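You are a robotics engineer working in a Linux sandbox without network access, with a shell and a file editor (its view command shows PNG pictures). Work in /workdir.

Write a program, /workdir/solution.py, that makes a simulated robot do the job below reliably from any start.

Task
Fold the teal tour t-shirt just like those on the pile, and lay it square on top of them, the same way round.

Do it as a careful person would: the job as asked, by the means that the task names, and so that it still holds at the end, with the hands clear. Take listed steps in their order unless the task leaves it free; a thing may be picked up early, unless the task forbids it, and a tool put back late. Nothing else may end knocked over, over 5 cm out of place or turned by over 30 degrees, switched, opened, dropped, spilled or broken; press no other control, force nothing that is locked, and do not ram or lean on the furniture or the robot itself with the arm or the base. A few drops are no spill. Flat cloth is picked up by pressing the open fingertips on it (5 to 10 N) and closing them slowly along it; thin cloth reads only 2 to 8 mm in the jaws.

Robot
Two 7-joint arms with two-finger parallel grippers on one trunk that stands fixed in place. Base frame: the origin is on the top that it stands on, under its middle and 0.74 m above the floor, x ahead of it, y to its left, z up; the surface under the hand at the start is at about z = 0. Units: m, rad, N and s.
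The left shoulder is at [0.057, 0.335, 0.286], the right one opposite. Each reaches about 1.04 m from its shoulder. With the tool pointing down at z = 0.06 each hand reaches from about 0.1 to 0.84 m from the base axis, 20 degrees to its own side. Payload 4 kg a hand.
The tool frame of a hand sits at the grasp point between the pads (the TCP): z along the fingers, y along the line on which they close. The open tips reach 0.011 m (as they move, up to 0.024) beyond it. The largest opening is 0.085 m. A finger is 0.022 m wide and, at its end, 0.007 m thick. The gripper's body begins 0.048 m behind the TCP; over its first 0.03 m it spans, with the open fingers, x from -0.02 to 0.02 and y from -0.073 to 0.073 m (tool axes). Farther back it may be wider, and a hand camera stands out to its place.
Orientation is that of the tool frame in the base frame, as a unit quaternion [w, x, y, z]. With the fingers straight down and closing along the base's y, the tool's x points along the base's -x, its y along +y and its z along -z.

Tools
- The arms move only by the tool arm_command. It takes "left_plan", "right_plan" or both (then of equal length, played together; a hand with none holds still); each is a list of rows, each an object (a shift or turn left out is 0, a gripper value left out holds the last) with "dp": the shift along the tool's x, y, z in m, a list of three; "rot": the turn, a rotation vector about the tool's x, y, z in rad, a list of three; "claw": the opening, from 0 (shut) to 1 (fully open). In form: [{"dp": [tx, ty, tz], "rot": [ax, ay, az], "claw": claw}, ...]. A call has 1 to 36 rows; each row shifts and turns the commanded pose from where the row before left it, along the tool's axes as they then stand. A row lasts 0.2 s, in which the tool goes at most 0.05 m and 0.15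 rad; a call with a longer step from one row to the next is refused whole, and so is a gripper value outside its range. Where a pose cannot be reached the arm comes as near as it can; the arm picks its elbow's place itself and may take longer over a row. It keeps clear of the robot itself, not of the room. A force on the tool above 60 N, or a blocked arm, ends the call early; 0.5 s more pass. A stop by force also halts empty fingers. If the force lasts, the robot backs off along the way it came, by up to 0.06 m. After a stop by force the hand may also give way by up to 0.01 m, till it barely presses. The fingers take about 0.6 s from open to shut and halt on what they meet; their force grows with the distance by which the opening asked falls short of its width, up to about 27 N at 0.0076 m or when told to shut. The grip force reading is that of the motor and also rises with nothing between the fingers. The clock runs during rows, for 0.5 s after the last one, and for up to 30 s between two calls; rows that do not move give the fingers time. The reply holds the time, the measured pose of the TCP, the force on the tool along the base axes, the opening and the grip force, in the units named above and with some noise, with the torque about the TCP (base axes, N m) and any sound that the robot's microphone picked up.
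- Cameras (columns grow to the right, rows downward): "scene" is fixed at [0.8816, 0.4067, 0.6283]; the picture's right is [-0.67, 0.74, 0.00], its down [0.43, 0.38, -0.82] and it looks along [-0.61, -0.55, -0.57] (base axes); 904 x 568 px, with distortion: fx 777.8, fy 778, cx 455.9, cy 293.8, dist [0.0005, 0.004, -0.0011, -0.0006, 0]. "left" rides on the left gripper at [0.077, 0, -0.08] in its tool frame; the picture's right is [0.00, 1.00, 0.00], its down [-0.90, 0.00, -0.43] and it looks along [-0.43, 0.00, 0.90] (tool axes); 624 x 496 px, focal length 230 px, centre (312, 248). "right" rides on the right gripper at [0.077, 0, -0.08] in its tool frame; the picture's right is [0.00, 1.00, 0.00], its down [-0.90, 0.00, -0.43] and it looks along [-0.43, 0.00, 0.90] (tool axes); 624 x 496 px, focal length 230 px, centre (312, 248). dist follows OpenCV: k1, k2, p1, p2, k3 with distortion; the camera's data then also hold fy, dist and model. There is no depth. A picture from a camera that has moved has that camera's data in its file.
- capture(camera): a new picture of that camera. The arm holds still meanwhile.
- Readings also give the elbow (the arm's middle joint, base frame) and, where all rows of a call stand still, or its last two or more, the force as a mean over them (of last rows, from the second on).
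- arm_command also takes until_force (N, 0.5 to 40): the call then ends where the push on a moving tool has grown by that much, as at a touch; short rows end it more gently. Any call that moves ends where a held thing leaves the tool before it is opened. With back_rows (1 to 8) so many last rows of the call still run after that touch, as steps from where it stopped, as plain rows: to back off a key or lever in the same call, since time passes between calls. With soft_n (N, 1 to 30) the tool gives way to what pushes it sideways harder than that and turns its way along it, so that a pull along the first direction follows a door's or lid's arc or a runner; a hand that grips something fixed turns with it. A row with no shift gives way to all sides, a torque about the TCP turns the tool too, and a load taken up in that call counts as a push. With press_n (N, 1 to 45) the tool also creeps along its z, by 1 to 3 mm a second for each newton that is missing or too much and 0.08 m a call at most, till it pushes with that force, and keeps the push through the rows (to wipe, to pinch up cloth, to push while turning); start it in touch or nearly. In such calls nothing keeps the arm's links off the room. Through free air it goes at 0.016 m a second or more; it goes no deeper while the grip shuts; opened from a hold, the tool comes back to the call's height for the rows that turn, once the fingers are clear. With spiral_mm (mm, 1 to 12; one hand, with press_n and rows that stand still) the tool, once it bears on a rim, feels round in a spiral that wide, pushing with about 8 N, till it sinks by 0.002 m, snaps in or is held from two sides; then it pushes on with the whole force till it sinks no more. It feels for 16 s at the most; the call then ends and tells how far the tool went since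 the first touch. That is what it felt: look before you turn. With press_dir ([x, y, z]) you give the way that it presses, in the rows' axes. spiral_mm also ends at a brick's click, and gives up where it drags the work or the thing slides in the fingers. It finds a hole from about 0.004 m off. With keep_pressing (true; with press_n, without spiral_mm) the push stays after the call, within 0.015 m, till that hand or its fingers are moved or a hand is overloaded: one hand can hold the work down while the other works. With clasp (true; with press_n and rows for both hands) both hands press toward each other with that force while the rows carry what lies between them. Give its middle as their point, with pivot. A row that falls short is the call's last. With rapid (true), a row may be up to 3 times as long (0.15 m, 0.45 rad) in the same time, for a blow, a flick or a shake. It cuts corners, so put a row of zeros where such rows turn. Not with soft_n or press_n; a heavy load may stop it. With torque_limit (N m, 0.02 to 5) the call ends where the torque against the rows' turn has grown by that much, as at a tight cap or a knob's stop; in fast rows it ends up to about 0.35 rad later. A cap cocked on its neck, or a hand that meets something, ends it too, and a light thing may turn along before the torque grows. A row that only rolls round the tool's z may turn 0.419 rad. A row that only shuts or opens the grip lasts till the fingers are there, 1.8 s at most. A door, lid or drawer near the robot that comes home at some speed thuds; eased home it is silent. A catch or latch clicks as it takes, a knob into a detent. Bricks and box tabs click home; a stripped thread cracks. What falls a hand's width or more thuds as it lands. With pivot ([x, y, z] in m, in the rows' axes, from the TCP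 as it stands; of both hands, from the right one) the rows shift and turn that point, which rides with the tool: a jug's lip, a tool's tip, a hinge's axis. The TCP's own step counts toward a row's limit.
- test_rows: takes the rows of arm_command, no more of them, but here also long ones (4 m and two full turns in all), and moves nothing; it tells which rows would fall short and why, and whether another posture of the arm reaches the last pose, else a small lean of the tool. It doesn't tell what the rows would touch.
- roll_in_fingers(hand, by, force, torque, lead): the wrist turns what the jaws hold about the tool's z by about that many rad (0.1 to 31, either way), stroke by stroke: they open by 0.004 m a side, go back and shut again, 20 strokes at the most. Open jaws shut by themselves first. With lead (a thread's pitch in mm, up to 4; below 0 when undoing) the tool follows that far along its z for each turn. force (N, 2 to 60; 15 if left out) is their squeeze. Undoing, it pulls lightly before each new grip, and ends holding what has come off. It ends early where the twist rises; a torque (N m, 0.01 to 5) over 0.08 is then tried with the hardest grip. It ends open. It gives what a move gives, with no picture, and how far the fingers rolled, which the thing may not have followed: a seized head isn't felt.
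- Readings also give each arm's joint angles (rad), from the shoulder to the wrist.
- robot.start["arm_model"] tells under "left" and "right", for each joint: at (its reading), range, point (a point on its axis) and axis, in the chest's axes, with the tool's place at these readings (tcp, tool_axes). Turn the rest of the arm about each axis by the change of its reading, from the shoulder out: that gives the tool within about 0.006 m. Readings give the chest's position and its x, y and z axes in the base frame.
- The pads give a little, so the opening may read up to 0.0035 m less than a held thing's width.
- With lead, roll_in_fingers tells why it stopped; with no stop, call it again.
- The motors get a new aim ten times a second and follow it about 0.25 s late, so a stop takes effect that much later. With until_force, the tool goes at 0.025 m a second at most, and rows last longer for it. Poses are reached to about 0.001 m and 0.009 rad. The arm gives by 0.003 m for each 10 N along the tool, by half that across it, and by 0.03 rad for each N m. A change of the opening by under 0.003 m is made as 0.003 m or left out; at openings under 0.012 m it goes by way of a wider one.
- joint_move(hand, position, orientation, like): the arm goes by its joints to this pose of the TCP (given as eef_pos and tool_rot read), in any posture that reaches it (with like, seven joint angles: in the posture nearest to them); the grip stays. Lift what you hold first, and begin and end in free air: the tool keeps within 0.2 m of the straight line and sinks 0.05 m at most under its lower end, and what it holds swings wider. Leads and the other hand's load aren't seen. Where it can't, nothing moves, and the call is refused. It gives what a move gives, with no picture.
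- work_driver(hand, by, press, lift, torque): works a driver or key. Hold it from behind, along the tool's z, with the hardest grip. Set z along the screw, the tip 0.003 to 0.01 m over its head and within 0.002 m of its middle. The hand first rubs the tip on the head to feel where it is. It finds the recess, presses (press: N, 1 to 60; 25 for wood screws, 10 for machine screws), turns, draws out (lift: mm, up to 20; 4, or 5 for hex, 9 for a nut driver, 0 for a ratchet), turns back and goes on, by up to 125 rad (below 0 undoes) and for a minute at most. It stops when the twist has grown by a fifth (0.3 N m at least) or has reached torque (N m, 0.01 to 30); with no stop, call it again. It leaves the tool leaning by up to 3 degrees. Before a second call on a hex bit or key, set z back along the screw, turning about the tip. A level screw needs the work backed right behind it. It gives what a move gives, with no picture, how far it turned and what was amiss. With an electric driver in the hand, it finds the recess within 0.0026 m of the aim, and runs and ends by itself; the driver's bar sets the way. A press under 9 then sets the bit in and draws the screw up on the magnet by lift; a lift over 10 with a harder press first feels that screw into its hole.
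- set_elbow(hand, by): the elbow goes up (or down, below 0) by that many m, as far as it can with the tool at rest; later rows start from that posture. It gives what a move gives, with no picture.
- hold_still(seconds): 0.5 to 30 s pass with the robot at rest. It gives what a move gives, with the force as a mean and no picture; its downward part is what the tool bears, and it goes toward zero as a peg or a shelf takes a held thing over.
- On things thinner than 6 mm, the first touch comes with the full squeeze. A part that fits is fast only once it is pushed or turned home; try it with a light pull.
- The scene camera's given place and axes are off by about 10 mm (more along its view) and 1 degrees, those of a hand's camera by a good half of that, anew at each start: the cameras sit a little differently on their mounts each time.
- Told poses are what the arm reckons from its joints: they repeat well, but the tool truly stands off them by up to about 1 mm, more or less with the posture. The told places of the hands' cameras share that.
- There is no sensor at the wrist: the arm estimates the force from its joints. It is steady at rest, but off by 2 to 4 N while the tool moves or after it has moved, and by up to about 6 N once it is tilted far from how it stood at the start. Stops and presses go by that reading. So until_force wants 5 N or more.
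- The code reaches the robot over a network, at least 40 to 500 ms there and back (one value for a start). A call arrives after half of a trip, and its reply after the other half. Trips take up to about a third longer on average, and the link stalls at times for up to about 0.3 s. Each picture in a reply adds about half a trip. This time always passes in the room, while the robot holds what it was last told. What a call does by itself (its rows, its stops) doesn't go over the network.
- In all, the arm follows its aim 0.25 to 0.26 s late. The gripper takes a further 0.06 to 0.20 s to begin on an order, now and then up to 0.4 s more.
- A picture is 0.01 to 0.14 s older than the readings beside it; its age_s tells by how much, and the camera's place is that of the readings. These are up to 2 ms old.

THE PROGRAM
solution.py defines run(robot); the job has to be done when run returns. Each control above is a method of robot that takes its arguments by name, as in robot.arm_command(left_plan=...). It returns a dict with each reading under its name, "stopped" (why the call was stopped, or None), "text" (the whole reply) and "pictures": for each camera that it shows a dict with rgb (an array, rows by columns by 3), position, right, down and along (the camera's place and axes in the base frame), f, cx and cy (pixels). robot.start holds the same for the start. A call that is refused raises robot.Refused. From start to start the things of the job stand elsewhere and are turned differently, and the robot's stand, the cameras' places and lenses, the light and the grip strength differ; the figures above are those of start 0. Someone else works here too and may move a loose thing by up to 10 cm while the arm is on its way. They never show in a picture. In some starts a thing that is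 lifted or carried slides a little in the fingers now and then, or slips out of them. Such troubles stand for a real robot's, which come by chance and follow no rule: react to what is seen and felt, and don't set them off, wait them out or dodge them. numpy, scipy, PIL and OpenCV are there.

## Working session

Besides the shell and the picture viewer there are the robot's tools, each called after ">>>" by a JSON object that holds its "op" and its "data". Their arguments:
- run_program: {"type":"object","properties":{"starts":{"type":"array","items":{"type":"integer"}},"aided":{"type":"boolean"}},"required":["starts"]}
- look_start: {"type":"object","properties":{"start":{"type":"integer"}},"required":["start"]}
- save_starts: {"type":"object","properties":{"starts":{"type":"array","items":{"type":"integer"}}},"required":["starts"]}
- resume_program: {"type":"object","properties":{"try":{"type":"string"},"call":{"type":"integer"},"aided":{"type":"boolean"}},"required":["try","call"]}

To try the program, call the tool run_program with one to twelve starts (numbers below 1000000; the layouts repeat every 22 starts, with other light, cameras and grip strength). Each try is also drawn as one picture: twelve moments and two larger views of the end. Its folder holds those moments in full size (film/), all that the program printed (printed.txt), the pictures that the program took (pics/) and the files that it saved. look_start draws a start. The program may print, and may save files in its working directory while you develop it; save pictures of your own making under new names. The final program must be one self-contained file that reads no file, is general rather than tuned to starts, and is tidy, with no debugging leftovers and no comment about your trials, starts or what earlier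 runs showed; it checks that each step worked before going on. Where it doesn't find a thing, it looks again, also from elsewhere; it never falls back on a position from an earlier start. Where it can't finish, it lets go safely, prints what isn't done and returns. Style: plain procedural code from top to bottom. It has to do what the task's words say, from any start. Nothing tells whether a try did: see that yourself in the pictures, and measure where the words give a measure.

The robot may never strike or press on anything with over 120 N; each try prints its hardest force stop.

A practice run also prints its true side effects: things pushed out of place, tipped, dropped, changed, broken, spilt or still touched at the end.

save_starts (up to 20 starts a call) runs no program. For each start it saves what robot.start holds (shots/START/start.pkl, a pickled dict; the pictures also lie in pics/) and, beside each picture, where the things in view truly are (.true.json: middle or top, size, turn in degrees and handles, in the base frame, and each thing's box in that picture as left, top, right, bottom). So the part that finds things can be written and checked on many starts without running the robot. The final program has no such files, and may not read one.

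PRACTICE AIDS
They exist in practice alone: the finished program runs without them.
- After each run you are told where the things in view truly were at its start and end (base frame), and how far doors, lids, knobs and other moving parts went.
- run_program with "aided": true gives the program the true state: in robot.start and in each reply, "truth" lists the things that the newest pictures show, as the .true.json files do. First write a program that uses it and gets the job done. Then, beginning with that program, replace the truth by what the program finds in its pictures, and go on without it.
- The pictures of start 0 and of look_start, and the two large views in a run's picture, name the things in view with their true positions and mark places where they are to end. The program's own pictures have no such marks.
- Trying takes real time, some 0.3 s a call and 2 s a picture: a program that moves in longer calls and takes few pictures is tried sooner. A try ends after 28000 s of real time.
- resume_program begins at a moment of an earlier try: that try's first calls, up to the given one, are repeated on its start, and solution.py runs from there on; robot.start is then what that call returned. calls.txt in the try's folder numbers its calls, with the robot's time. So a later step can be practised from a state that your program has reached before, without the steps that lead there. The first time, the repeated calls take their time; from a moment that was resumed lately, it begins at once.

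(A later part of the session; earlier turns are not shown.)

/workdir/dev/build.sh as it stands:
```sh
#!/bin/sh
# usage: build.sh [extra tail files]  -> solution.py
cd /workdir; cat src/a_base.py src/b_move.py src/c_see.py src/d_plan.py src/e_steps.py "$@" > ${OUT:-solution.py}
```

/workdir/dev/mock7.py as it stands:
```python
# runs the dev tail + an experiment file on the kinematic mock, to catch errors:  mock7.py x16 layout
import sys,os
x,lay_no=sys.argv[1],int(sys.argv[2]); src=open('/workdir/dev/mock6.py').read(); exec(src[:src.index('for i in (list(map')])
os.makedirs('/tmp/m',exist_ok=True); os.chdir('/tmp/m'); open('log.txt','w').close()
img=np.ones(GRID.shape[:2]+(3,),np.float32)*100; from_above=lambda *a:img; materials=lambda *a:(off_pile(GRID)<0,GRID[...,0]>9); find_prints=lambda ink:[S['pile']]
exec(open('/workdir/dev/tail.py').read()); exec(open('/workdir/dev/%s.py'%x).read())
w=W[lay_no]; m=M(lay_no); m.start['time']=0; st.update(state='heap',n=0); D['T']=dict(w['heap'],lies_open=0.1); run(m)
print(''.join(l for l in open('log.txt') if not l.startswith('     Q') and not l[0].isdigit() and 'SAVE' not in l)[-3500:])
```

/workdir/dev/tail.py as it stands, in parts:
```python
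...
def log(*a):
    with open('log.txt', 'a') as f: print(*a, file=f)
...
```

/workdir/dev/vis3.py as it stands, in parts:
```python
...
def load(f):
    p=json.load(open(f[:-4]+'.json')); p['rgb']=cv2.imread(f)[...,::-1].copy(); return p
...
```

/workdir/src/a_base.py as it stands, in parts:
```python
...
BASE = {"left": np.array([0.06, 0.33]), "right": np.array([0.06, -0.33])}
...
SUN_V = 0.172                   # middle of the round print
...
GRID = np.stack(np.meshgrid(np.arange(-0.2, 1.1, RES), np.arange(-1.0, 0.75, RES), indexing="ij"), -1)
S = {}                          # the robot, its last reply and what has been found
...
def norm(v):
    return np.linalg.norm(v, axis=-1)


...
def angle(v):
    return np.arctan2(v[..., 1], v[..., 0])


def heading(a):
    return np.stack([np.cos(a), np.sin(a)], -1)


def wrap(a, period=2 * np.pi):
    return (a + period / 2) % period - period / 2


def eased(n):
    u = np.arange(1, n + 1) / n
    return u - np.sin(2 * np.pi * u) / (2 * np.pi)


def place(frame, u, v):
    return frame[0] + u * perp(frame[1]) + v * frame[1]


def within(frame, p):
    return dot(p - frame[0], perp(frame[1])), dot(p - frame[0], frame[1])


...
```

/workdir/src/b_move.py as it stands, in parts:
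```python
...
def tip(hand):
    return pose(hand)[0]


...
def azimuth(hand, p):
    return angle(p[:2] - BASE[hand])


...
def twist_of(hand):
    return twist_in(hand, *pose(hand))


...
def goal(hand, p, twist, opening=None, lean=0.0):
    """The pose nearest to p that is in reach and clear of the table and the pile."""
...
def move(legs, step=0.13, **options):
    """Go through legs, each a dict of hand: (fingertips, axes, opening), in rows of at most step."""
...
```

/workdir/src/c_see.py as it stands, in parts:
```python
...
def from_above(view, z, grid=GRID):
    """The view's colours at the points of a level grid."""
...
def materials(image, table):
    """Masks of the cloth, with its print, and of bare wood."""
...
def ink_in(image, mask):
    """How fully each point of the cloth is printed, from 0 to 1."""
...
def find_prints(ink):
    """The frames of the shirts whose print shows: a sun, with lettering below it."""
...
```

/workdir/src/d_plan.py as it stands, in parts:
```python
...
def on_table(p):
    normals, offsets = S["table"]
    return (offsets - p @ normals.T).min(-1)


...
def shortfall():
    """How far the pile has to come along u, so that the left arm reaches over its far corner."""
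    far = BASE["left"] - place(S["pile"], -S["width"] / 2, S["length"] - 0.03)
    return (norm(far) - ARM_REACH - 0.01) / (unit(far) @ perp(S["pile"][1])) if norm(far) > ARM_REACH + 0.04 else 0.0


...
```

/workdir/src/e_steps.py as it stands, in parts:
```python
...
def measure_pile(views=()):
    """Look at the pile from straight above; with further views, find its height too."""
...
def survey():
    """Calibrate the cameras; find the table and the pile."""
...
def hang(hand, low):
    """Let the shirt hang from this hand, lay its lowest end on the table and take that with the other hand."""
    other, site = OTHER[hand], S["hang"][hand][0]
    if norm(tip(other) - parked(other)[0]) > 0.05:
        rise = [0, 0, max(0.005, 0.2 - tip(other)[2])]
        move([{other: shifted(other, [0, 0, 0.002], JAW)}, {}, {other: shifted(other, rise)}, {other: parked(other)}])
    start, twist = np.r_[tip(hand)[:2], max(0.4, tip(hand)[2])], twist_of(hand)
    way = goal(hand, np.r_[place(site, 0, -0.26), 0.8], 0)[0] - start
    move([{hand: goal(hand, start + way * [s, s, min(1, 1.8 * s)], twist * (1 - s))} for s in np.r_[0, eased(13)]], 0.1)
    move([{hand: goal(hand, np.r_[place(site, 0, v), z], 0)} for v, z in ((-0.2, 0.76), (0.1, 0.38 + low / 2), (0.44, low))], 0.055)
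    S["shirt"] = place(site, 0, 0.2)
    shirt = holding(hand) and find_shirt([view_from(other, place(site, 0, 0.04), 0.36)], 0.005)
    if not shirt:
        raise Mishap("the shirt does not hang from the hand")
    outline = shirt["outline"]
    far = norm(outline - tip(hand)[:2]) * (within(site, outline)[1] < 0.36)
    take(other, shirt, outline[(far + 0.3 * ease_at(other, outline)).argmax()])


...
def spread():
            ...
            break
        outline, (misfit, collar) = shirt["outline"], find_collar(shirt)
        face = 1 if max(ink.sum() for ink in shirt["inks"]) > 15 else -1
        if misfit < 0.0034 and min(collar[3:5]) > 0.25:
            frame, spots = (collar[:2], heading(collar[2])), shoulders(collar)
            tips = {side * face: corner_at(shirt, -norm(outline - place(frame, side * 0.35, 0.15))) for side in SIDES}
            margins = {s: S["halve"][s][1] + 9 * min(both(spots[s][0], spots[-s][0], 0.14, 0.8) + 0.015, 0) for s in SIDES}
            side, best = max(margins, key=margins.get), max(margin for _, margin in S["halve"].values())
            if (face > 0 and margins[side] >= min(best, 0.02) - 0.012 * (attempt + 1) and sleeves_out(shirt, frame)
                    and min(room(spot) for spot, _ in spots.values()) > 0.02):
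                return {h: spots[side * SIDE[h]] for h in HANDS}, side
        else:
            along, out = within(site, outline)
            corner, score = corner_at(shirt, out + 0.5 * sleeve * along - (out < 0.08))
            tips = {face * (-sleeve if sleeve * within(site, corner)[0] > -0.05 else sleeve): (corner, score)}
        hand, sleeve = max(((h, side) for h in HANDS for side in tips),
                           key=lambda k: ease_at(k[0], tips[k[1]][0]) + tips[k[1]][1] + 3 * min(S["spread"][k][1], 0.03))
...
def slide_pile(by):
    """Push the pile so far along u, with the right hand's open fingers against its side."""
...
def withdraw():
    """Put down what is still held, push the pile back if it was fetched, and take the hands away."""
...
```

View /workdir/pics/s.png

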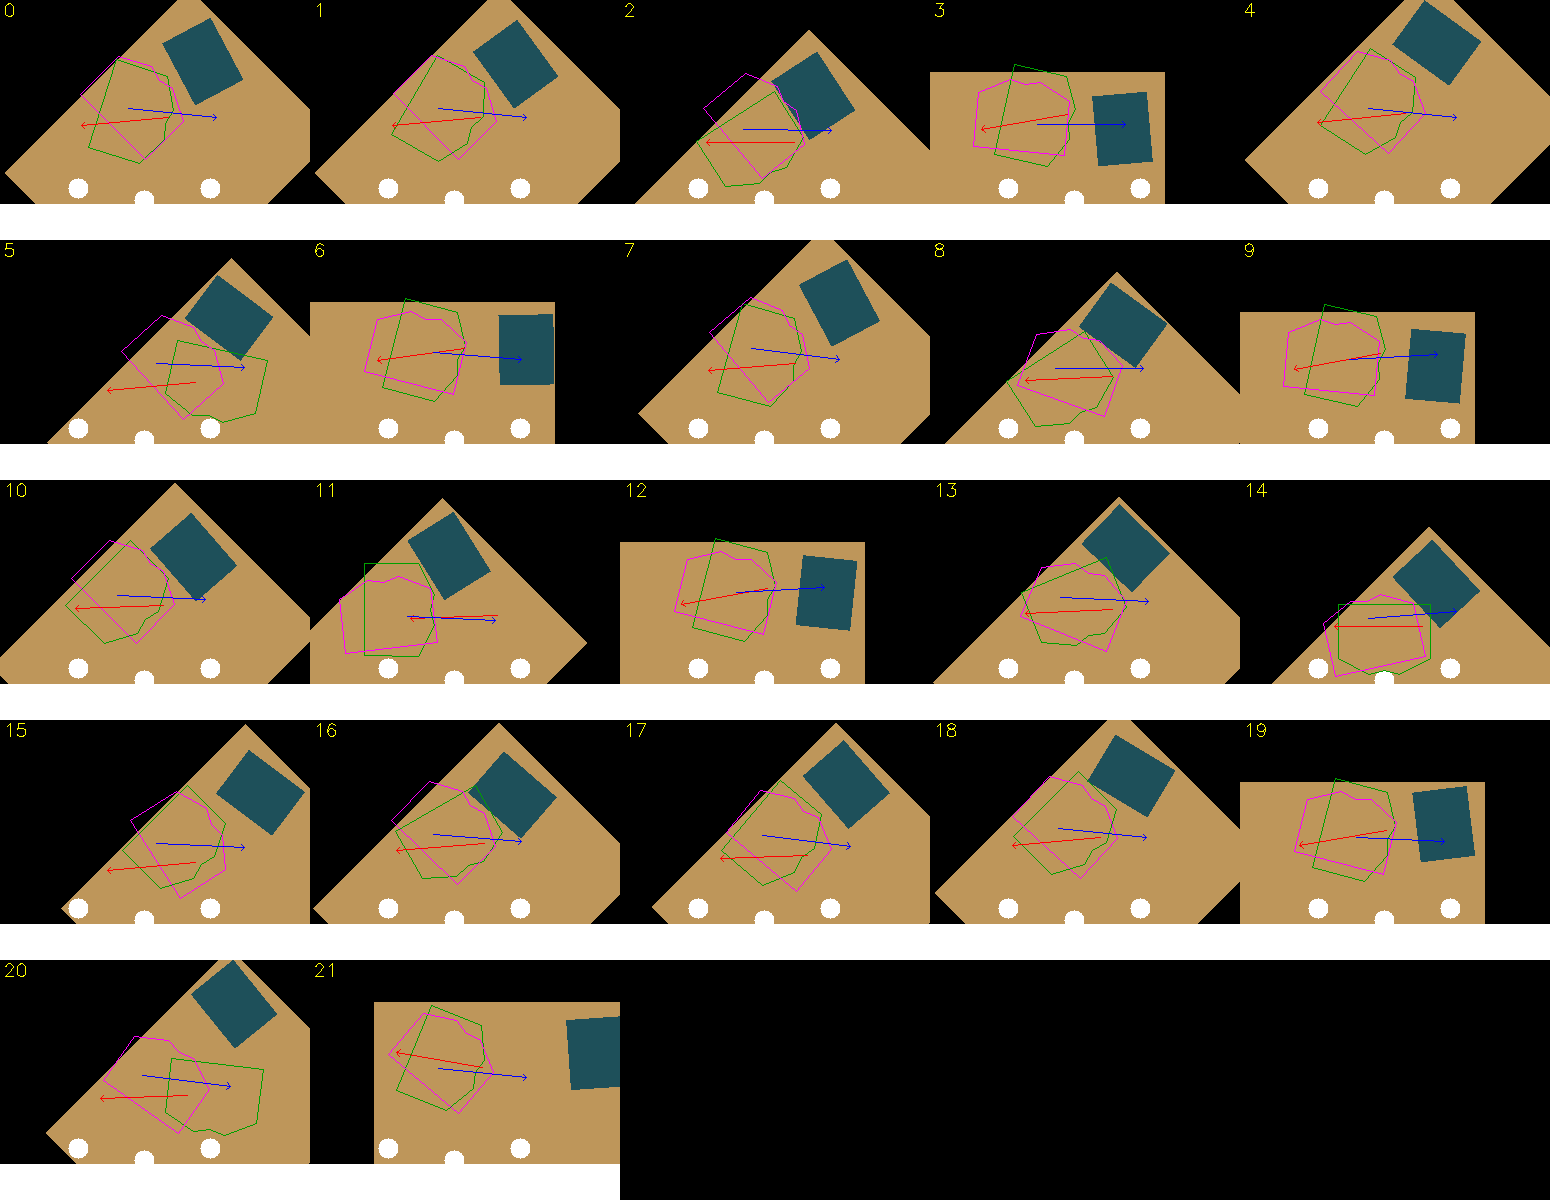

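```bash
cd /workdir && python3 - <<'E'
def sub(f,a,b):
    s=open(f).read(); assert s.count(a)==1,(f,a,s.count(a)); open(f,'w').write(s.replace(a,b))
e='src/e_steps.py'
sub(e,'''    start, twist = np.r_[tip(hand)[:2], max(0.4, tip(hand)[2])], twist_of(hand)
    way = goal(hand, np.r_[place(site, 0, -0.26), 0.8], 0)[0] - start
    move([{hand: goal(hand, start + way * [s, s, min(1, 1.8 * s)], twist * (1 - s))} for s in np.r_[0, eased(13)]], 0.1)
''','''    start, end = [np.array([azimuth(hand, p), norm(p[:2] - BASE[hand]), max(0.4, p[2]), twist])
                  for p, twist in ((tip(hand), twist_of(hand)), (np.r_[place(site, 0, -0.26), 0.8], 0))]
    way = [start + (end - start) * [s, s, min(1, 1.8 * s), s] for s in np.r_[0, eased(15)]]
    move([{hand: goal(hand, np.r_[BASE[hand] + min(r, 0.88) * heading(a), z], twist)} for a, r, z, twist in way], 0.1)
''')
E
python3 dev/mock6.py 2>&1 | grep -v "let_go<lay_between" | cut -c1-200 | awk '/!!!!/{h=$0;next} /^        in/{print h; print; next} {printf "%s |", $0; if ($1=="t") print ""}' | cut -c1-220
```

```text
===== 0 |   lay left 1 |   halve side 1 t 156 |   clipped by 0.058 stack |The shirt lies folded on the pile. |   t 264 |
===== 1 |   lay left 1 |   halve side 1 t 156 |   clipped by 0.044 stack |The shirt lies folded on the pile. |   t 263 |
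===== 2 |   clipped by 0.021 lay_between |   lay left 1 |   clipped by 0.021 lay_between |   lay left 1 |   clipped by 0.021 lay_between |   lay left 1 |   clipped by 0.021 lay_between |   lay left 1 |The shirt is not fo
===== 3 |   lay right 1 |   halve side -1 t 159 |The shirt lies folded on the pile. |   t 262 |
===== 4 |   lay left 1 |   halve side 1 t 156 |   clipped by 0.067 stack |The shirt lies folded on the pile. |   t 263 |
===== 5 |   lay left 1 |   halve side 1 t 162 |   !!!!  {'left': array([0., 0.]), 'right': array([0.   , 0.001])} gap 0.14 low 0.62 post 0.08
        in sweep<glide<lay<lay [[0.09, -0.15, 0.65], [0.02, -0.54, 0.65]] 
   !!!!  {'left': array([0., 0.]), 'right': array([0., 0.])} gap 0.13 low 0.34 post 0.09
        in sweep<lay<lay<halve [[0.22, -0.14, 0.04], [0.14, -0.53, 0.04]] 
   clipped by 0.043 halve |   !!!!  {'left': array([0., 0.]), 'right': array([0., 0.])} gap 0.11 low 0.40 post 0.25
        in pinch<lift_line<stack [[0.46, -0.25, 0.09], [0.24, -0.2, 0.09]] 
   !!!!  {'left': array([0., 0.]), 'right': array([0., 0.])} gap 0.11 low 0.33 post 0.25
        in pinch<lift_line<stack [[0.46, -0.25, 0.02], [0.24, -0.2, 0.03]] 
   !!!!  {'left': array([0., 0.]), 'right': array([0., 0.])} gap 0.12 low 0.34 post 0.19
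        in sweep<glide<lift_line<stack [[0.4, -0.48, 0.59], [0.2, -0.47, 0.6]] 
   clipped by 0.027 stack |The shirt lies folded on the pile. |   t 271 |
===== 6 |   lay right 1 |   halve side -1 t 158 |The shirt lies folded on the pile. |   t 262 |
===== 7 |   lay left 1 |   halve side 1 t 156 |   clipped by 0.051 stack |The shirt lies folded on the pile. |   t 311 |
===== 8 |   lay left 1 |   halve side 1 t 158 |   clipped by 0.052 halve |The shirt lies folded on the pile. |   t 268 |
===== 9 |   lay right 1 |   halve side -1 t 158 |The shirt lies folded on the pile. |   t 260 |
===== 10 |   lay left 1 |   halve side 1 t 159 |The shirt lies folded on the pile. |   t 265 |
===== 11 |   lay left 1 |   halve side 1 t 162 |   clipped by 0.091 halve |The shirt lies folded on the pile. |   t 260 |
===== 12 |   lay right 1 |   halve side -1 t 160 |The shirt lies folded on the pile. |   t 264 |
===== 13 |   lay left 1 |   !!!!  {'left': array([0., 0.]), 'right': array([0.031, 0.036])} gap 0.62 low 0.63 post 0.31
        in sweep<glide<lay<lay [[0.33, 0.14, 0.52], [0.04, -0.54, 0.5]] 
   clipped by 0.035 lay_between |   lay right -1 |   halve side 1 t 229 |   clipped by 0.030 halve |The shirt lies folded on the pile. |   t 328 |
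===== 14 |   lay left 1 |   clipped by 0.049 lay_between |   lay right -1 |   halve side 1 t 232 |   !!!!  {'left': array([0., 0.]), 'right': array([0., 0.])} gap 0.15 low 0.32 post 0.10
        in sweep<lay<lay<halve [[0.11, 0.18, 0.03], [0.11, -0.18, 0.03]] 
   clipped by 0.063 halve |   !!!!  {'left': array([0., 0.]), 'right': array([0., 0.])} gap 0.15 low 0.33 post 0.10
        in let_go<halve<halve [[0.09, 0.18, 0.12], [0.09, -0.18, 0.12]] 
The shirt lies folded on the pile. |   t 342 |
===== 15 |   lay right 1 |   halve side -1 t 165 |   clipped by 0.037 halve |   clipped by 0.046 stack |The shirt lies folded on the pile. |   t 323 |
===== 16 |   lay left 1 |   halve side 1 t 159 |The shirt lies folded on the pile. |   t 267 |
===== 17 |   lay left 1 |   lay left 1 |   lay left 1 |   halve side 1 t 291 |   !!!!  {'left': array([0., 0.]), 'right': array([0., 0.])} gap 0.31 low 0.63 post 0.09
        in sweep<glide<lay<lay [[0.09, -0.08, 0.65], [0.38, -0.34, 0.65]] 
   !!!!  {'left': array([0., 0.]), 'right': array([0., 0.])} gap 0.30 low 0.35 post 0.09
        in sweep<lay<lay<halve [[0.2, -0.02, 0.04], [0.5, -0.27, 0.04]] 
   clipped by 0.050 stack |The shirt lies folded on the pile. |   t 447 |
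===== 18 |   lay left 1 |   halve side 1 t 156 |   clipped by 0.011 stack |The shirt lies folded on the pile. |   t 263 |
===== 19 |   lay right 1 |   halve side -1 t 157 |The shirt lies folded on the pile. |   t 260 |
===== 20 |   lay left 1 |   lay right -1 |   lay left 1 |   halve side 1 t 301 |   !!!!  {'left': array([0., 0.]), 'right': array([0., 0.])} gap 0.20 low 0.60 post 0.10
        in sweep<glide<lay<lay [[0.11, -0.15, 0.65], [0.08, -0.54, 0.65]] 
   !!!!  {'left': array([0., 0.]), 'right': array([0., 0.])} gap 0.20 low 0.34 post 0.10
        in sweep<lay<lay<halve [[0.23, -0.14, 0.04], [0.19, -0.53, 0.04]] 
   clipped by 0.032 halve |   clipped by 0.051 stack |The shirt lies folded on the pile. |   t 461 |
===== 21 |   lay left 1 |   halve side 1 t 161 |   clipped by 0.057 stack |The shirt lies folded on the pile. |   t 315 |
```

```bash
cd /workdir && sed -i 's/min(best, 0.02) - 0.012/min(best, 0.0) - 0.012/' src/e_steps.py && cat > dev/x17.py <<'E'
def real_run(robot):
    S.clear(); S.update(robot=robot, reply=robot.start, top=0.05, longer=0.0, tried=[])
    survey()
    S["home"] = S["pile"][0]; log('shortfall', shortfall())
    slide_pile(shortfall()); measure_pile(); withdraw(); measure_pile()
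E
dev/build.sh dev/tail.py dev/x17.py && python3 dev/mock7.py x17 20 | tail -12 | cut -c1-200
```

```text
== survey
  PILEFIT [0.781, -0.448] 129.0 [0.274, 0.351, 0.055] margins [0.035, 0.069, 0.007, 0.032, -0.001, 0.007, -0.008, 0.017]
shortfall 0.1573689953075059
== slide None
  SLID 0.157
  LAYERS None
  PILEFIT [0.682, -0.325] 129.0 [0.274, 0.351, 0.055] margins [0.035, 0.069, 0.008, 0.013, -0.015, 0.008, -0.007, 0.017]
== slide None
  SLID -0.157
  LAYERS None
  PILEFIT [0.781, -0.448] 129.0 [0.274, 0.351, 0.055] margins [0.035, 0.069, 0.007, 0.032, -0.001, 0.007, -0.008, 0.017]
```

>>> {"op": "run_program", "data": {"starts": [7,15,17,20,21], "aided": true}}

```text
start 7: the program ran to its end; ended at 103 s after 45 calls; force stops 0; side effects: none; picture: runs/017_start7/film.png
truly, at the start (base frame, m): teal tour t-shirt middle [0.511, -0.109, 0.041], its own corners (two of the hem, then the upper outer ends) [[0.402, -0.201, 0.002], [0.496, -0.099, 0.001], [0.531, -0.223, 0.003], [0.408, -0.126, 0.001]], the middle of its top edge [0.594, 0.005, 0.009], 13% lying open; folded tour t-shirt middle [0.687, -0.375, 0.049], turned 118.0 degrees; folded tour t-shirt middle [0.679, -0.375, 0.029], turned 119.0 degrees; folded tour t-shirt middle [0.68, -0.385, 0.009], turned 116.0 degrees
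truly, at the end (base frame, m): teal tour t-shirt middle [0.537, -0.152, 0.032], its own corners (two of the hem, then the upper outer ends) [[0.391, -0.208, 0.002], [0.528, -0.157, 0.001], [0.561, -0.283, 0.004], [0.407, -0.126, 0.001]], the middle of its top edge [0.603, -0.006, 0.008], 17% lying open; folded tour t-shirt middle [0.701, -0.374, 0.049], turned 117.0 degrees

start 15: the program ran to its end; ended at 129 s after 45 calls; force stops 0; side effects: none; picture: runs/017_start15/film.png
truly, at the start (base frame, m): teal tour t-shirt middle [0.519, -0.311, 0.041], its own corners (two of the hem, then the upper outer ends) [[0.395, -0.382, 0.002], [0.505, -0.298, 0.001], [0.518, -0.426, 0.003], [0.414, -0.309, 0.001]], the middle of its top edge [0.62, -0.214, 0.009], 13% lying open; folded tour t-shirt middle [0.638, -0.58, 0.049], turned 143.0 degrees; folded tour t-shirt middle [0.633, -0.587, 0.029], turned 144.0 degrees; folded tour t-shirt middle [0.635, -0.597, 0.009], turned 141.0 degrees
truly, at the end (base frame, m): teal tour t-shirt middle [0.503, -0.304, 0.033], its own corners (two of the hem, then the upper outer ends) [[0.361, -0.371, 0.002], [0.489, -0.317, 0.001], [0.551, -0.435, 0.003], [0.385, -0.283, 0.001]], the middle of its top edge [0.597, -0.182, 0.01], 16% lying open; folded tour t-shirt middle [0.639, -0.581, 0.049], turned 135.0 degrees

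start 17: the program ran to its end; ended at 116 s after 45 calls; force stops 0; side effects: none; picture: runs/017_start17/film.png
truly, at the start (base frame, m): teal tour t-shirt middle [0.5, -0.163, 0.041], its own corners (two of the hem, then the upper outer ends) [[0.367, -0.215, 0.002], [0.489, -0.148, 0.001], [0.482, -0.277, 0.003], [0.396, -0.145, 0.001]], the middle of its top edge [0.614, -0.082, 0.009], 13% lying open; folded tour t-shirt middle [0.679, -0.409, 0.049], turned 131.0 degrees; folded tour t-shirt middle [0.666, -0.41, 0.029], turned 132.0 degrees; folded tour t-shirt middle [0.664, -0.416, 0.009], turned 130.0 degrees
truly, at the end (base frame, m): teal tour t-shirt middle [0.521, -0.193, 0.03], its own corners (two of the hem, then the upper outer ends) [[0.358, -0.215, 0.002], [0.5, -0.192, 0.001], [0.523, -0.322, 0.001], [0.396, -0.145, 0.001]], the middle of its top edge [0.625, -0.091, 0.01], 16% lying open; folded tour t-shirt middle [0.685, -0.406, 0.049], turned 126.0 degrees

start 20: the program ran to its end; ended at 106 s after 45 calls; force stops 0; side effects: none; picture: runs/017_start20/film.png
truly, at the start (base frame, m): teal tour t-shirt middle [0.522, -0.247, 0.041], its own corners (two of the hem, then the upper outer ends) [[0.419, -0.345, 0.002], [0.506, -0.238, 0.001], [0.549, -0.359, 0.003], [0.42, -0.27, 0.001]], the middle of its top edge [0.597, -0.128, 0.009], 13% lying open
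truly, at the end (base frame, m): teal tour t-shirt middle [0.564, -0.287, 0.03], its own corners (two of the hem, then the upper outer ends) [[0.39, -0.312, 0.002], [0.551, -0.278, 0.001], [0.562, -0.396, 0.001], [0.404, -0.235, 0.001]], the middle of its top edge [0.65, -0.138, 0.005], 21% lying open; folded tour t-shirt middle [0.797, -0.452, 0.049], turned 126.0 degrees

start 21: the program ran to its end; ended at 113 s after 45 calls; force stops 0; side effects: none; picture: runs/017_start21/film.png
truly, at the start (base frame, m): teal tour t-shirt middle [0.622, -0.396, 0.041], its own corners (two of the hem, then the upper outer ends) [[0.484, -0.358, 0.002], [0.621, -0.377, 0.001], [0.539, -0.476, 0.003], [0.549, -0.32, 0.001]], the middle of its top edge [0.762, -0.399, 0.009], 13% lying open; folded tour t-shirt middle [0.536, -0.707, 0.049], turned 94.0 degrees; folded tour t-shirt middle [0.527, -0.709, 0.029], turned 95.0 degrees; folded tour t-shirt middle [0.521, -0.712, 0.009], turned 93.0 degrees
truly, at the end (base frame, m): teal tour t-shirt middle [0.59, -0.453, 0.029], its own corners (two of the hem, then the upper outer ends) [[0.448, -0.36, 0.005], [0.579, -0.462, 0.001], [0.515, -0.581, 0.009], [0.544, -0.194, 0.004]], the middle of its top edge [0.732, -0.415, 0.006], 23% lying open; folded tour t-shirt middle [0.499, -0.72, 0.049], turned 84.0 degrees
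```

```bash
cd /workdir; for s in 7 15 17 20 21; do echo "## $s"; grep -E "PILE|slide|SLID|MISHAP|TEXT|ERR|REFUSED" runs/017_start$s/log.txt | sed -E 's/margins.*//; s/ w[0-9]+ t [0-9.]+//; s/\| l [^|]*//' | cut -c1-170; done; grep -h -B1 -A1 "slide_pile" runs/017_start21/log.txt | grep Q | cut -c40-; python3 -c "
import json,glob
print([ (t['name']) for t in json.load(open('shots/0/pics/000_scene.true.json'))['things']])"
```

```text
## 7
   PILE [0.687, -0.375, 0.049] 118.0
  PILEFIT [0.684, -0.374] 118.3 [0.274, 0.36, 0.05] 
== slide [([0.687, -0.375, 0.049], 118.0)]
24 travel<slide_pile r  | r [0.768, -0.533, 0.174] F[-2, 1, -1] g0.0851
25 travel<slide_pile l  | r [0.768, -0.532, 0.174] F[-2, 1, -1] g0.0851
26 slide_pile<real_run /8  | r [0.77, -0.533, 0.006] F[0, 1, 1] g0.0851
   PILE [0.673, -0.327, 0.049] 113.0
27 slide_pile<real_run /13  | r [0.73, -0.461, 0.0] F[2, -5, 2] g0.0851
28 slide_pile<real_run /7  | r [0.743, -0.486, 0.17] F[-1, 1, 0] g0.0851
  SLID 0.058
  PILEFIT [0.67, -0.327] 113.9 [0.274, 0.36, 0.05] 
== slide [([0.673, -0.327, 0.049], 113.0)]
34 travel<slide_pile l  | r [0.55, -0.327, 0.449] F[0, 2, -2] g0.0851
35 travel<slide_pile r  | r [0.597, -0.162, 0.167] F[0, 0, -1] g0.0851
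36 slide_pile<withdraw /8  | r [0.597, -0.162, 0.001] F[-3, 1, 7] g0.0857
   PILE [0.701, -0.374, 0.049] 117.0
37 slide_pile<withdraw /13  | r [0.632, -0.237, -0.003] F[-4, 8, 6] g0.0857
38 slide_pile<withdraw /7  | r [0.62, -0.22, 0.163] F[1, 4, -3] g0.0851
  SLID -0.063
  PILEFIT [0.698, -0.373] 117.6 [0.274, 0.36, 0.05] 
## 15
   PILE [0.638, -0.58, 0.049] 143.0
  PILEFIT [0.636, -0.58] 143.5 [0.276, 0.359, 0.051] 
== slide [([0.638, -0.58, 0.049], 143.0)]
24 travel<slide_pile r  | r [0.805, -0.705, 0.174] F[0, 2, 1] g0.0852
25 travel<slide_pile l  | r [0.805, -0.705, 0.174] F[-1, 2, 1] g0.0852
26 slide_pile<real_run /9  | r [0.807, -0.705, 0.004] F[-2, 0, 0] g0.0852
   PILE [0.56, -0.506, 0.049] 137.0
27 slide_pile<real_run /13  | r [0.676, -0.609, 0.003] F[5, -5, 7] g0.0855
   PILE [0.566, -0.509, 0.049] 136.0
28 slide_pile<real_run /7  | r [0.696, -0.624, 0.159] F[-3, 2, -1] g0.0852
  SLID 0.109
  PILEFIT [0.562, -0.511] 137.6 [0.276, 0.359, 0.051] 
== slide [([0.566, -0.509, 0.049], 136.0)]
34 travel<slide_pile l  | r [0.451, -0.484, 0.45] F[0, 0, 1] g0.0852
35 travel<slide_pile r  | r [0.428, -0.389, 0.168] F[-1, 2, 1] g0.0852
36 slide_pile<withdraw /9  | r [0.428, -0.389, -0.003] F[-1, 1, 3] g0.0852
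   PILE [0.639, -0.581, 0.049] 135.0
37 slide_pile<withdraw /13  | r [0.534, -0.486, -0.004] F[-2, 3, 1] g0.0852
38 slide_pile<withdraw /7  | r [0.513, -0.466, 0.168] F[-2, 0, -2] g0.0852
  SLID -0.120
  PILEFIT [0.637, -0.582] 135.4 [0.276, 0.359, 0.051] 
## 17
   PILE [0.679, -0.409, 0.049] 131.0
  PILEFIT [0.678, -0.409] 131.9 [0.272, 0.356, 0.056] 
== slide [([0.679, -0.409, 0.049], 131.0)]
24 travel<slide_pile r  | r [0.802, -0.548, 0.18] F[0, 1, 2] g0.0851
25 travel<slide_pile l  | r [0.802, -0.547, 0.181] F[0, 1, 2] g0.0851
26 slide_pile<real_run /9  | r [0.803, -0.548, 0.005] F[1, 0, 2] g0.0851
   PILE [0.657, -0.37, 0.049] 127.0
27 slide_pile<real_run /13  | r [0.751, -0.489, 0.002] F[0, 2, 2] g0.0851
28 slide_pile<real_run /8  | r [0.77, -0.512, 0.178] F[-1, 2, 1] g0.0851
  SLID 0.045
  PILEFIT [0.657, -0.37] 127.5 [0.272, 0.356, 0.056] 
== slide [([0.657, -0.37, 0.049], 127.0)]
34 travel<slide_pile l  | r [0.545, -0.371, 0.45] F[0, 0, 1] g0.0851
35 travel<slide_pile r  | r [0.547, -0.228, 0.173] F[-1, 1, 2] g0.0851
36 slide_pile<withdraw /9  | r [0.549, -0.228, 0.001] F[0, 0, 13] g0.0857
   PILE [0.685, -0.406, 0.049] 126.0
37 slide_pile<withdraw /13  | r [0.596, -0.289, -0.003] F[-4, 6, 10] g0.0860
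38 slide_pile<withdraw /7  | r [0.581, -0.274, 0.169] F[1, 1, 3] g0.0851
  SLID -0.057
  PILEFIT [0.685, -0.406] 126.1 [0.272, 0.356, 0.056] 
## 20
   PILE [0.781, -0.448, 0.049] 129.0
  PILEFIT [0.781, -0.449] 129.5 [0.273, 0.359, 0.051] 
== slide [([0.781, -0.448, 0.049], 129.0)]
24 travel<slide_pile r  | r [0.916, -0.613, 0.189] F[-2, 0, 0] g0.0852
25 travel<slide_pile l  | r [0.916, -0.613, 0.189] F[-1, 0, 0] g0.0852
26 slide_pile<real_run /9  | r [0.917, -0.614, 0.018] F[-1, -1, 1] g0.0852
   PILE [0.706, -0.315, 0.049] 120.0
27 slide_pile<real_run /24  | r [0.783, -0.452, 0.013] F[5, -8, 10] g0.0860
   ERR [0.0, 0.011]
28 slide_pile<real_run /7  | r [0.796, -0.465, 0.165] F[0, -1, -1] g0.0852
   ERR [0.0, 0.012]
  SLID 0.156
  PILEFIT [0.706, -0.319] 120.9 [0.273, 0.359, 0.051] 
== slide [([0.706, -0.315, 0.049], 120.0)]
34 travel<slide_pile l  | r [0.575, -0.332, 0.45] F[-1, 0, -1] g0.0852
35 travel<slide_pile r  | r [0.614, -0.165, 0.167] F[0, -1, 0] g0.0852
36 slide_pile<withdraw /9  | r [0.615, -0.164, 0.001] F[0, -1, 6] g0.0852
   PILE [0.797, -0.452, 0.049] 126.0
37 slide_pile<withdraw /24  | r [0.717, -0.334, -0.005] F[-4, 4, 5] g0.0869
38 slide_pile<withdraw /7  | r [0.702, -0.315, 0.167] F[0, 0, 0] g0.0852
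  SLID -0.176
  PILEFIT [0.795, -0.456] 126.6 [0.273, 0.359, 0.051] 
## 21
   PILE [0.536, -0.707, 0.049] 94.0
  PILEFIT [0.533, -0.707] 94.7 [0.272, 0.356, 0.055] 
== slide [([0.536, -0.707, 0.049], 94.0)]
24 travel<slide_pile r  | r [0.547, -0.883, 0.177] F[0, -1, 0] g0.0851
25 travel<slide_pile l  | r [0.547, -0.884, 0.177] F[0, -1, 0] g0.0851
26 slide_pile<real_run /9  | r [0.549, -0.884, 0.003] F[0, -2, -2] g0.0851
   PILE [0.52, -0.438, 0.049] 89.0
27 slide_pile<real_run /24  | r [0.524, -0.582, 0.005] F[2, -9, 11] g0.0882
   ERR [0.0, 0.011]
   PILE [0.521, -0.442, 0.049] 89.0
28 slide_pile<real_run /7  | r [0.524, -0.601, 0.163] F[3, -1, 0] g0.0851
   ERR [0.0, 0.01]
  SLID 0.285
  PILEFIT [0.518, -0.465] 88.6 [0.272, 0.356, 0.055] 
== slide [([0.521, -0.442, 0.049], 89.0)]
34 travel<slide_pile l  | r [0.406, -0.402, 0.45] F[-2, 0, 0] g0.0851
35 travel<slide_pile r  | r [0.522, -0.287, 0.172] F[0, -1, -1] g0.0851
   PILE [0.519, -0.442, 0.051] 87.0
36 slide_pile<withdraw /9  | r [0.525, -0.286, 0.0] F[1, 0, 6] g0.0855
   PILE [0.499, -0.72, 0.049] 84.0
37 slide_pile<withdraw /24  | r [0.516, -0.57, -0.003] F[1, 5, 6] g0.0859
38 slide_pile<withdraw /7  | r [0.516, -0.544, 0.168] F[0, 0, 0] g0.0851
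  SLID -0.260
  PILEFIT [0.497, -0.719] 84.5 [0.272, 0.356, 0.055] 
1.84, -0.52] [-0.94, 1.25, -0.14, 0.04, -0.04, 1.74, -0.6]
1.84, -0.52] [-0.94, 1.25, -0.14, 0.04, -0.04, 1.74, -0.6]
1.84, -0.52] [-0.94, 1.27, -0.02, 0.57, -0.19, 1.21, -0.49]
1.84, -0.52] [-0.65, 0.96, -0.02, 1.31, -0.22, 1.07, -0.74]
1.84, -0.52] [-0.68, 0.81, -0.03, 1.06, -0.2, 1.49, -0.78]
1.84, -0.52] [-0.26, -0.12, -0.04, 1.49, -0.01, 1.48, 0.01]
1.84, -0.52] [0.41, 0.54, 0.18, 1.56, 0.21, 1.15, 1.2]
1.84, -0.52] [0.43, 0.81, 0.2, 1.74, 0.23, 0.69, 1.08]
1.84, -0.52] [-0.2, 0.81, 0.16, 1.75, 0.34, 0.53, 1.57]
1.84, -0.52] [-0.16, 0.52, 0.13, 1.61, 0.28, 0.97, 1.66]
['teal tour t-shirt', 'folded tour t-shirt', 'folded tour t-shirt', 'folded tour t-shirt']
```

View /workdir/runs/017_start21/film.png

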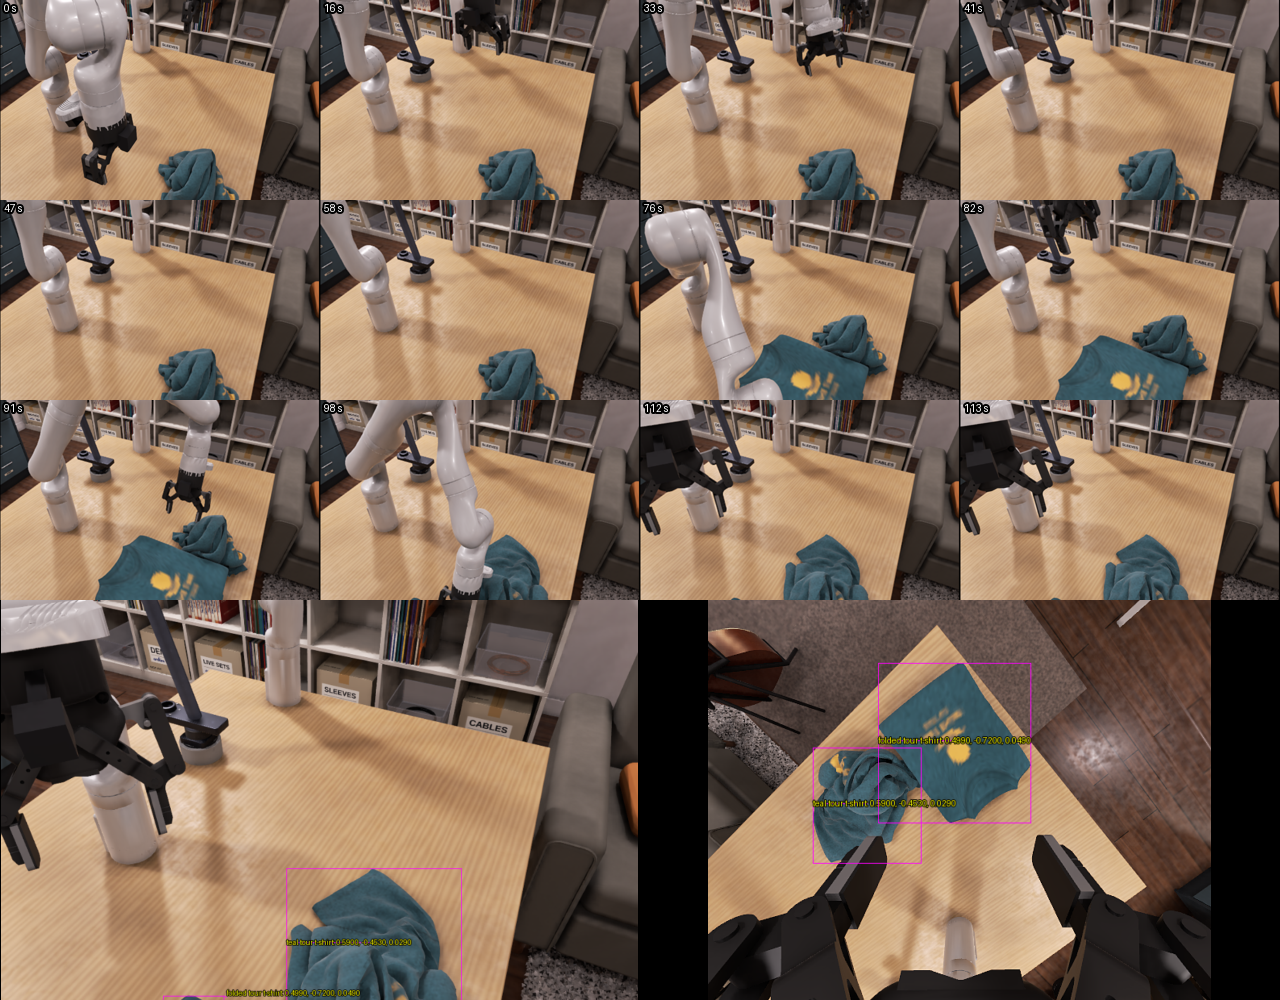

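```bash
cd /workdir && cat > /tmp/sun.py <<'E'
import sys,glob,pickle,os
exec(''.join(open('/workdir/src/%s.py'%n).read() for n in('a_base','b_move','c_see','d_plan','e_steps')))
for f in sorted(glob.glob('runs/01[567]_*/look01*.pkl')):
    L=pickle.load(open(f,'rb')); S.clear(); S.update(L['S']); S['inside']=on_table(GRID)
    out=[]
    for v in L['data'][-1:]:
        im=from_above(v,S['top']); m=materials(im,S['inside']>0.03)[0]
        for F in find_prints(ink_in(im,m)):
            u,w=within(S['pile'],place(F,0,SUN_V))
            if abs(u)<0.05 and abs(w-SUN_V)<0.05: out.append('%.4f %.4f %.1f'%(u,w,np.degrees(wrap(angle(F[1])-angle(S['pile'][1])))))
    print(f.split('/')[1],out,'%.3f %.3f %.3f'%(S['width'],S['length'],S['top']))
E
python3 /tmp/sun.py
```

```text
015_start44 ['-0.0016 0.1819 -0.1'] 0.271 0.356 0.058
015_start45 ['-0.0005 0.1829 -0.1'] 0.272 0.358 0.058
015_start46 ['-0.0014 0.1835 -0.2'] 0.271 0.358 0.052
015_start47 ['-0.0012 0.1788 -0.4'] 0.267 0.351 0.062
015_start50 ['0.0006 0.1823 0.8'] 0.272 0.356 0.059
015_start51 ['-0.0018 0.1830 0.6'] 0.272 0.357 0.054
015_start53 ['-0.0011 0.1805 -0.6'] 0.270 0.355 0.053
015_start54 ['-0.0022 0.1833 -0.5'] 0.273 0.358 0.055
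015_start56 ['-0.0016 0.1816 0.9'] 0.268 0.354 0.061
015_start57 ['-0.0014 0.1837 -0.6'] 0.275 0.361 0.052
015_start60 ['-0.0012 0.1822 -0.3'] 0.273 0.358 0.051
015_start63 ['-0.0012 0.1825 -0.1'] 0.271 0.358 0.056
016_start285 ['-0.0016 0.1837 0.3'] 0.273 0.357 0.053
016_start66 ['-0.0015 0.1837 -0.1'] 0.274 0.360 0.052
016_start67 ['-0.0022 0.1824 0.1'] 0.274 0.359 0.054
016_start69 ['-0.0011 0.1805 -0.4'] 0.270 0.355 0.054
016_start70 ['-0.0014 0.1830 -0.5'] 0.273 0.358 0.054
016_start72 ['0.0012 0.1819 1.8'] 0.273 0.356 0.056
016_start73 ['-0.0013 0.1833 0.5'] 0.273 0.358 0.052
016_start74 ['-0.0009 0.1825 -0.5'] 0.273 0.358 0.054
016_start76 ['-0.0012 0.1834 -0.6'] 0.273 0.358 0.056
016_start78 ['-0.0009 0.1829 0.7'] 0.270 0.357 0.054
016_start82 ['-0.0016 0.1823 -0.2'] 0.273 0.358 0.054
016_start86 ['-0.0008 0.1828 -0.7'] 0.271 0.357 0.055
017_start15 ['-0.0040 0.1816 -0.4'] 0.276 0.359 0.051
017_start17 ['-0.0014 0.1808 -0.3'] 0.272 0.356 0.056
017_start20 ['-0.0007 0.1840 -0.3'] 0.273 0.359 0.051
017_start21 ['-0.0021 0.1818 0.0'] 0.272 0.356 0.055
017_start7 ['-0.0018 0.1850 0.3'] 0.274 0.360 0.050
```

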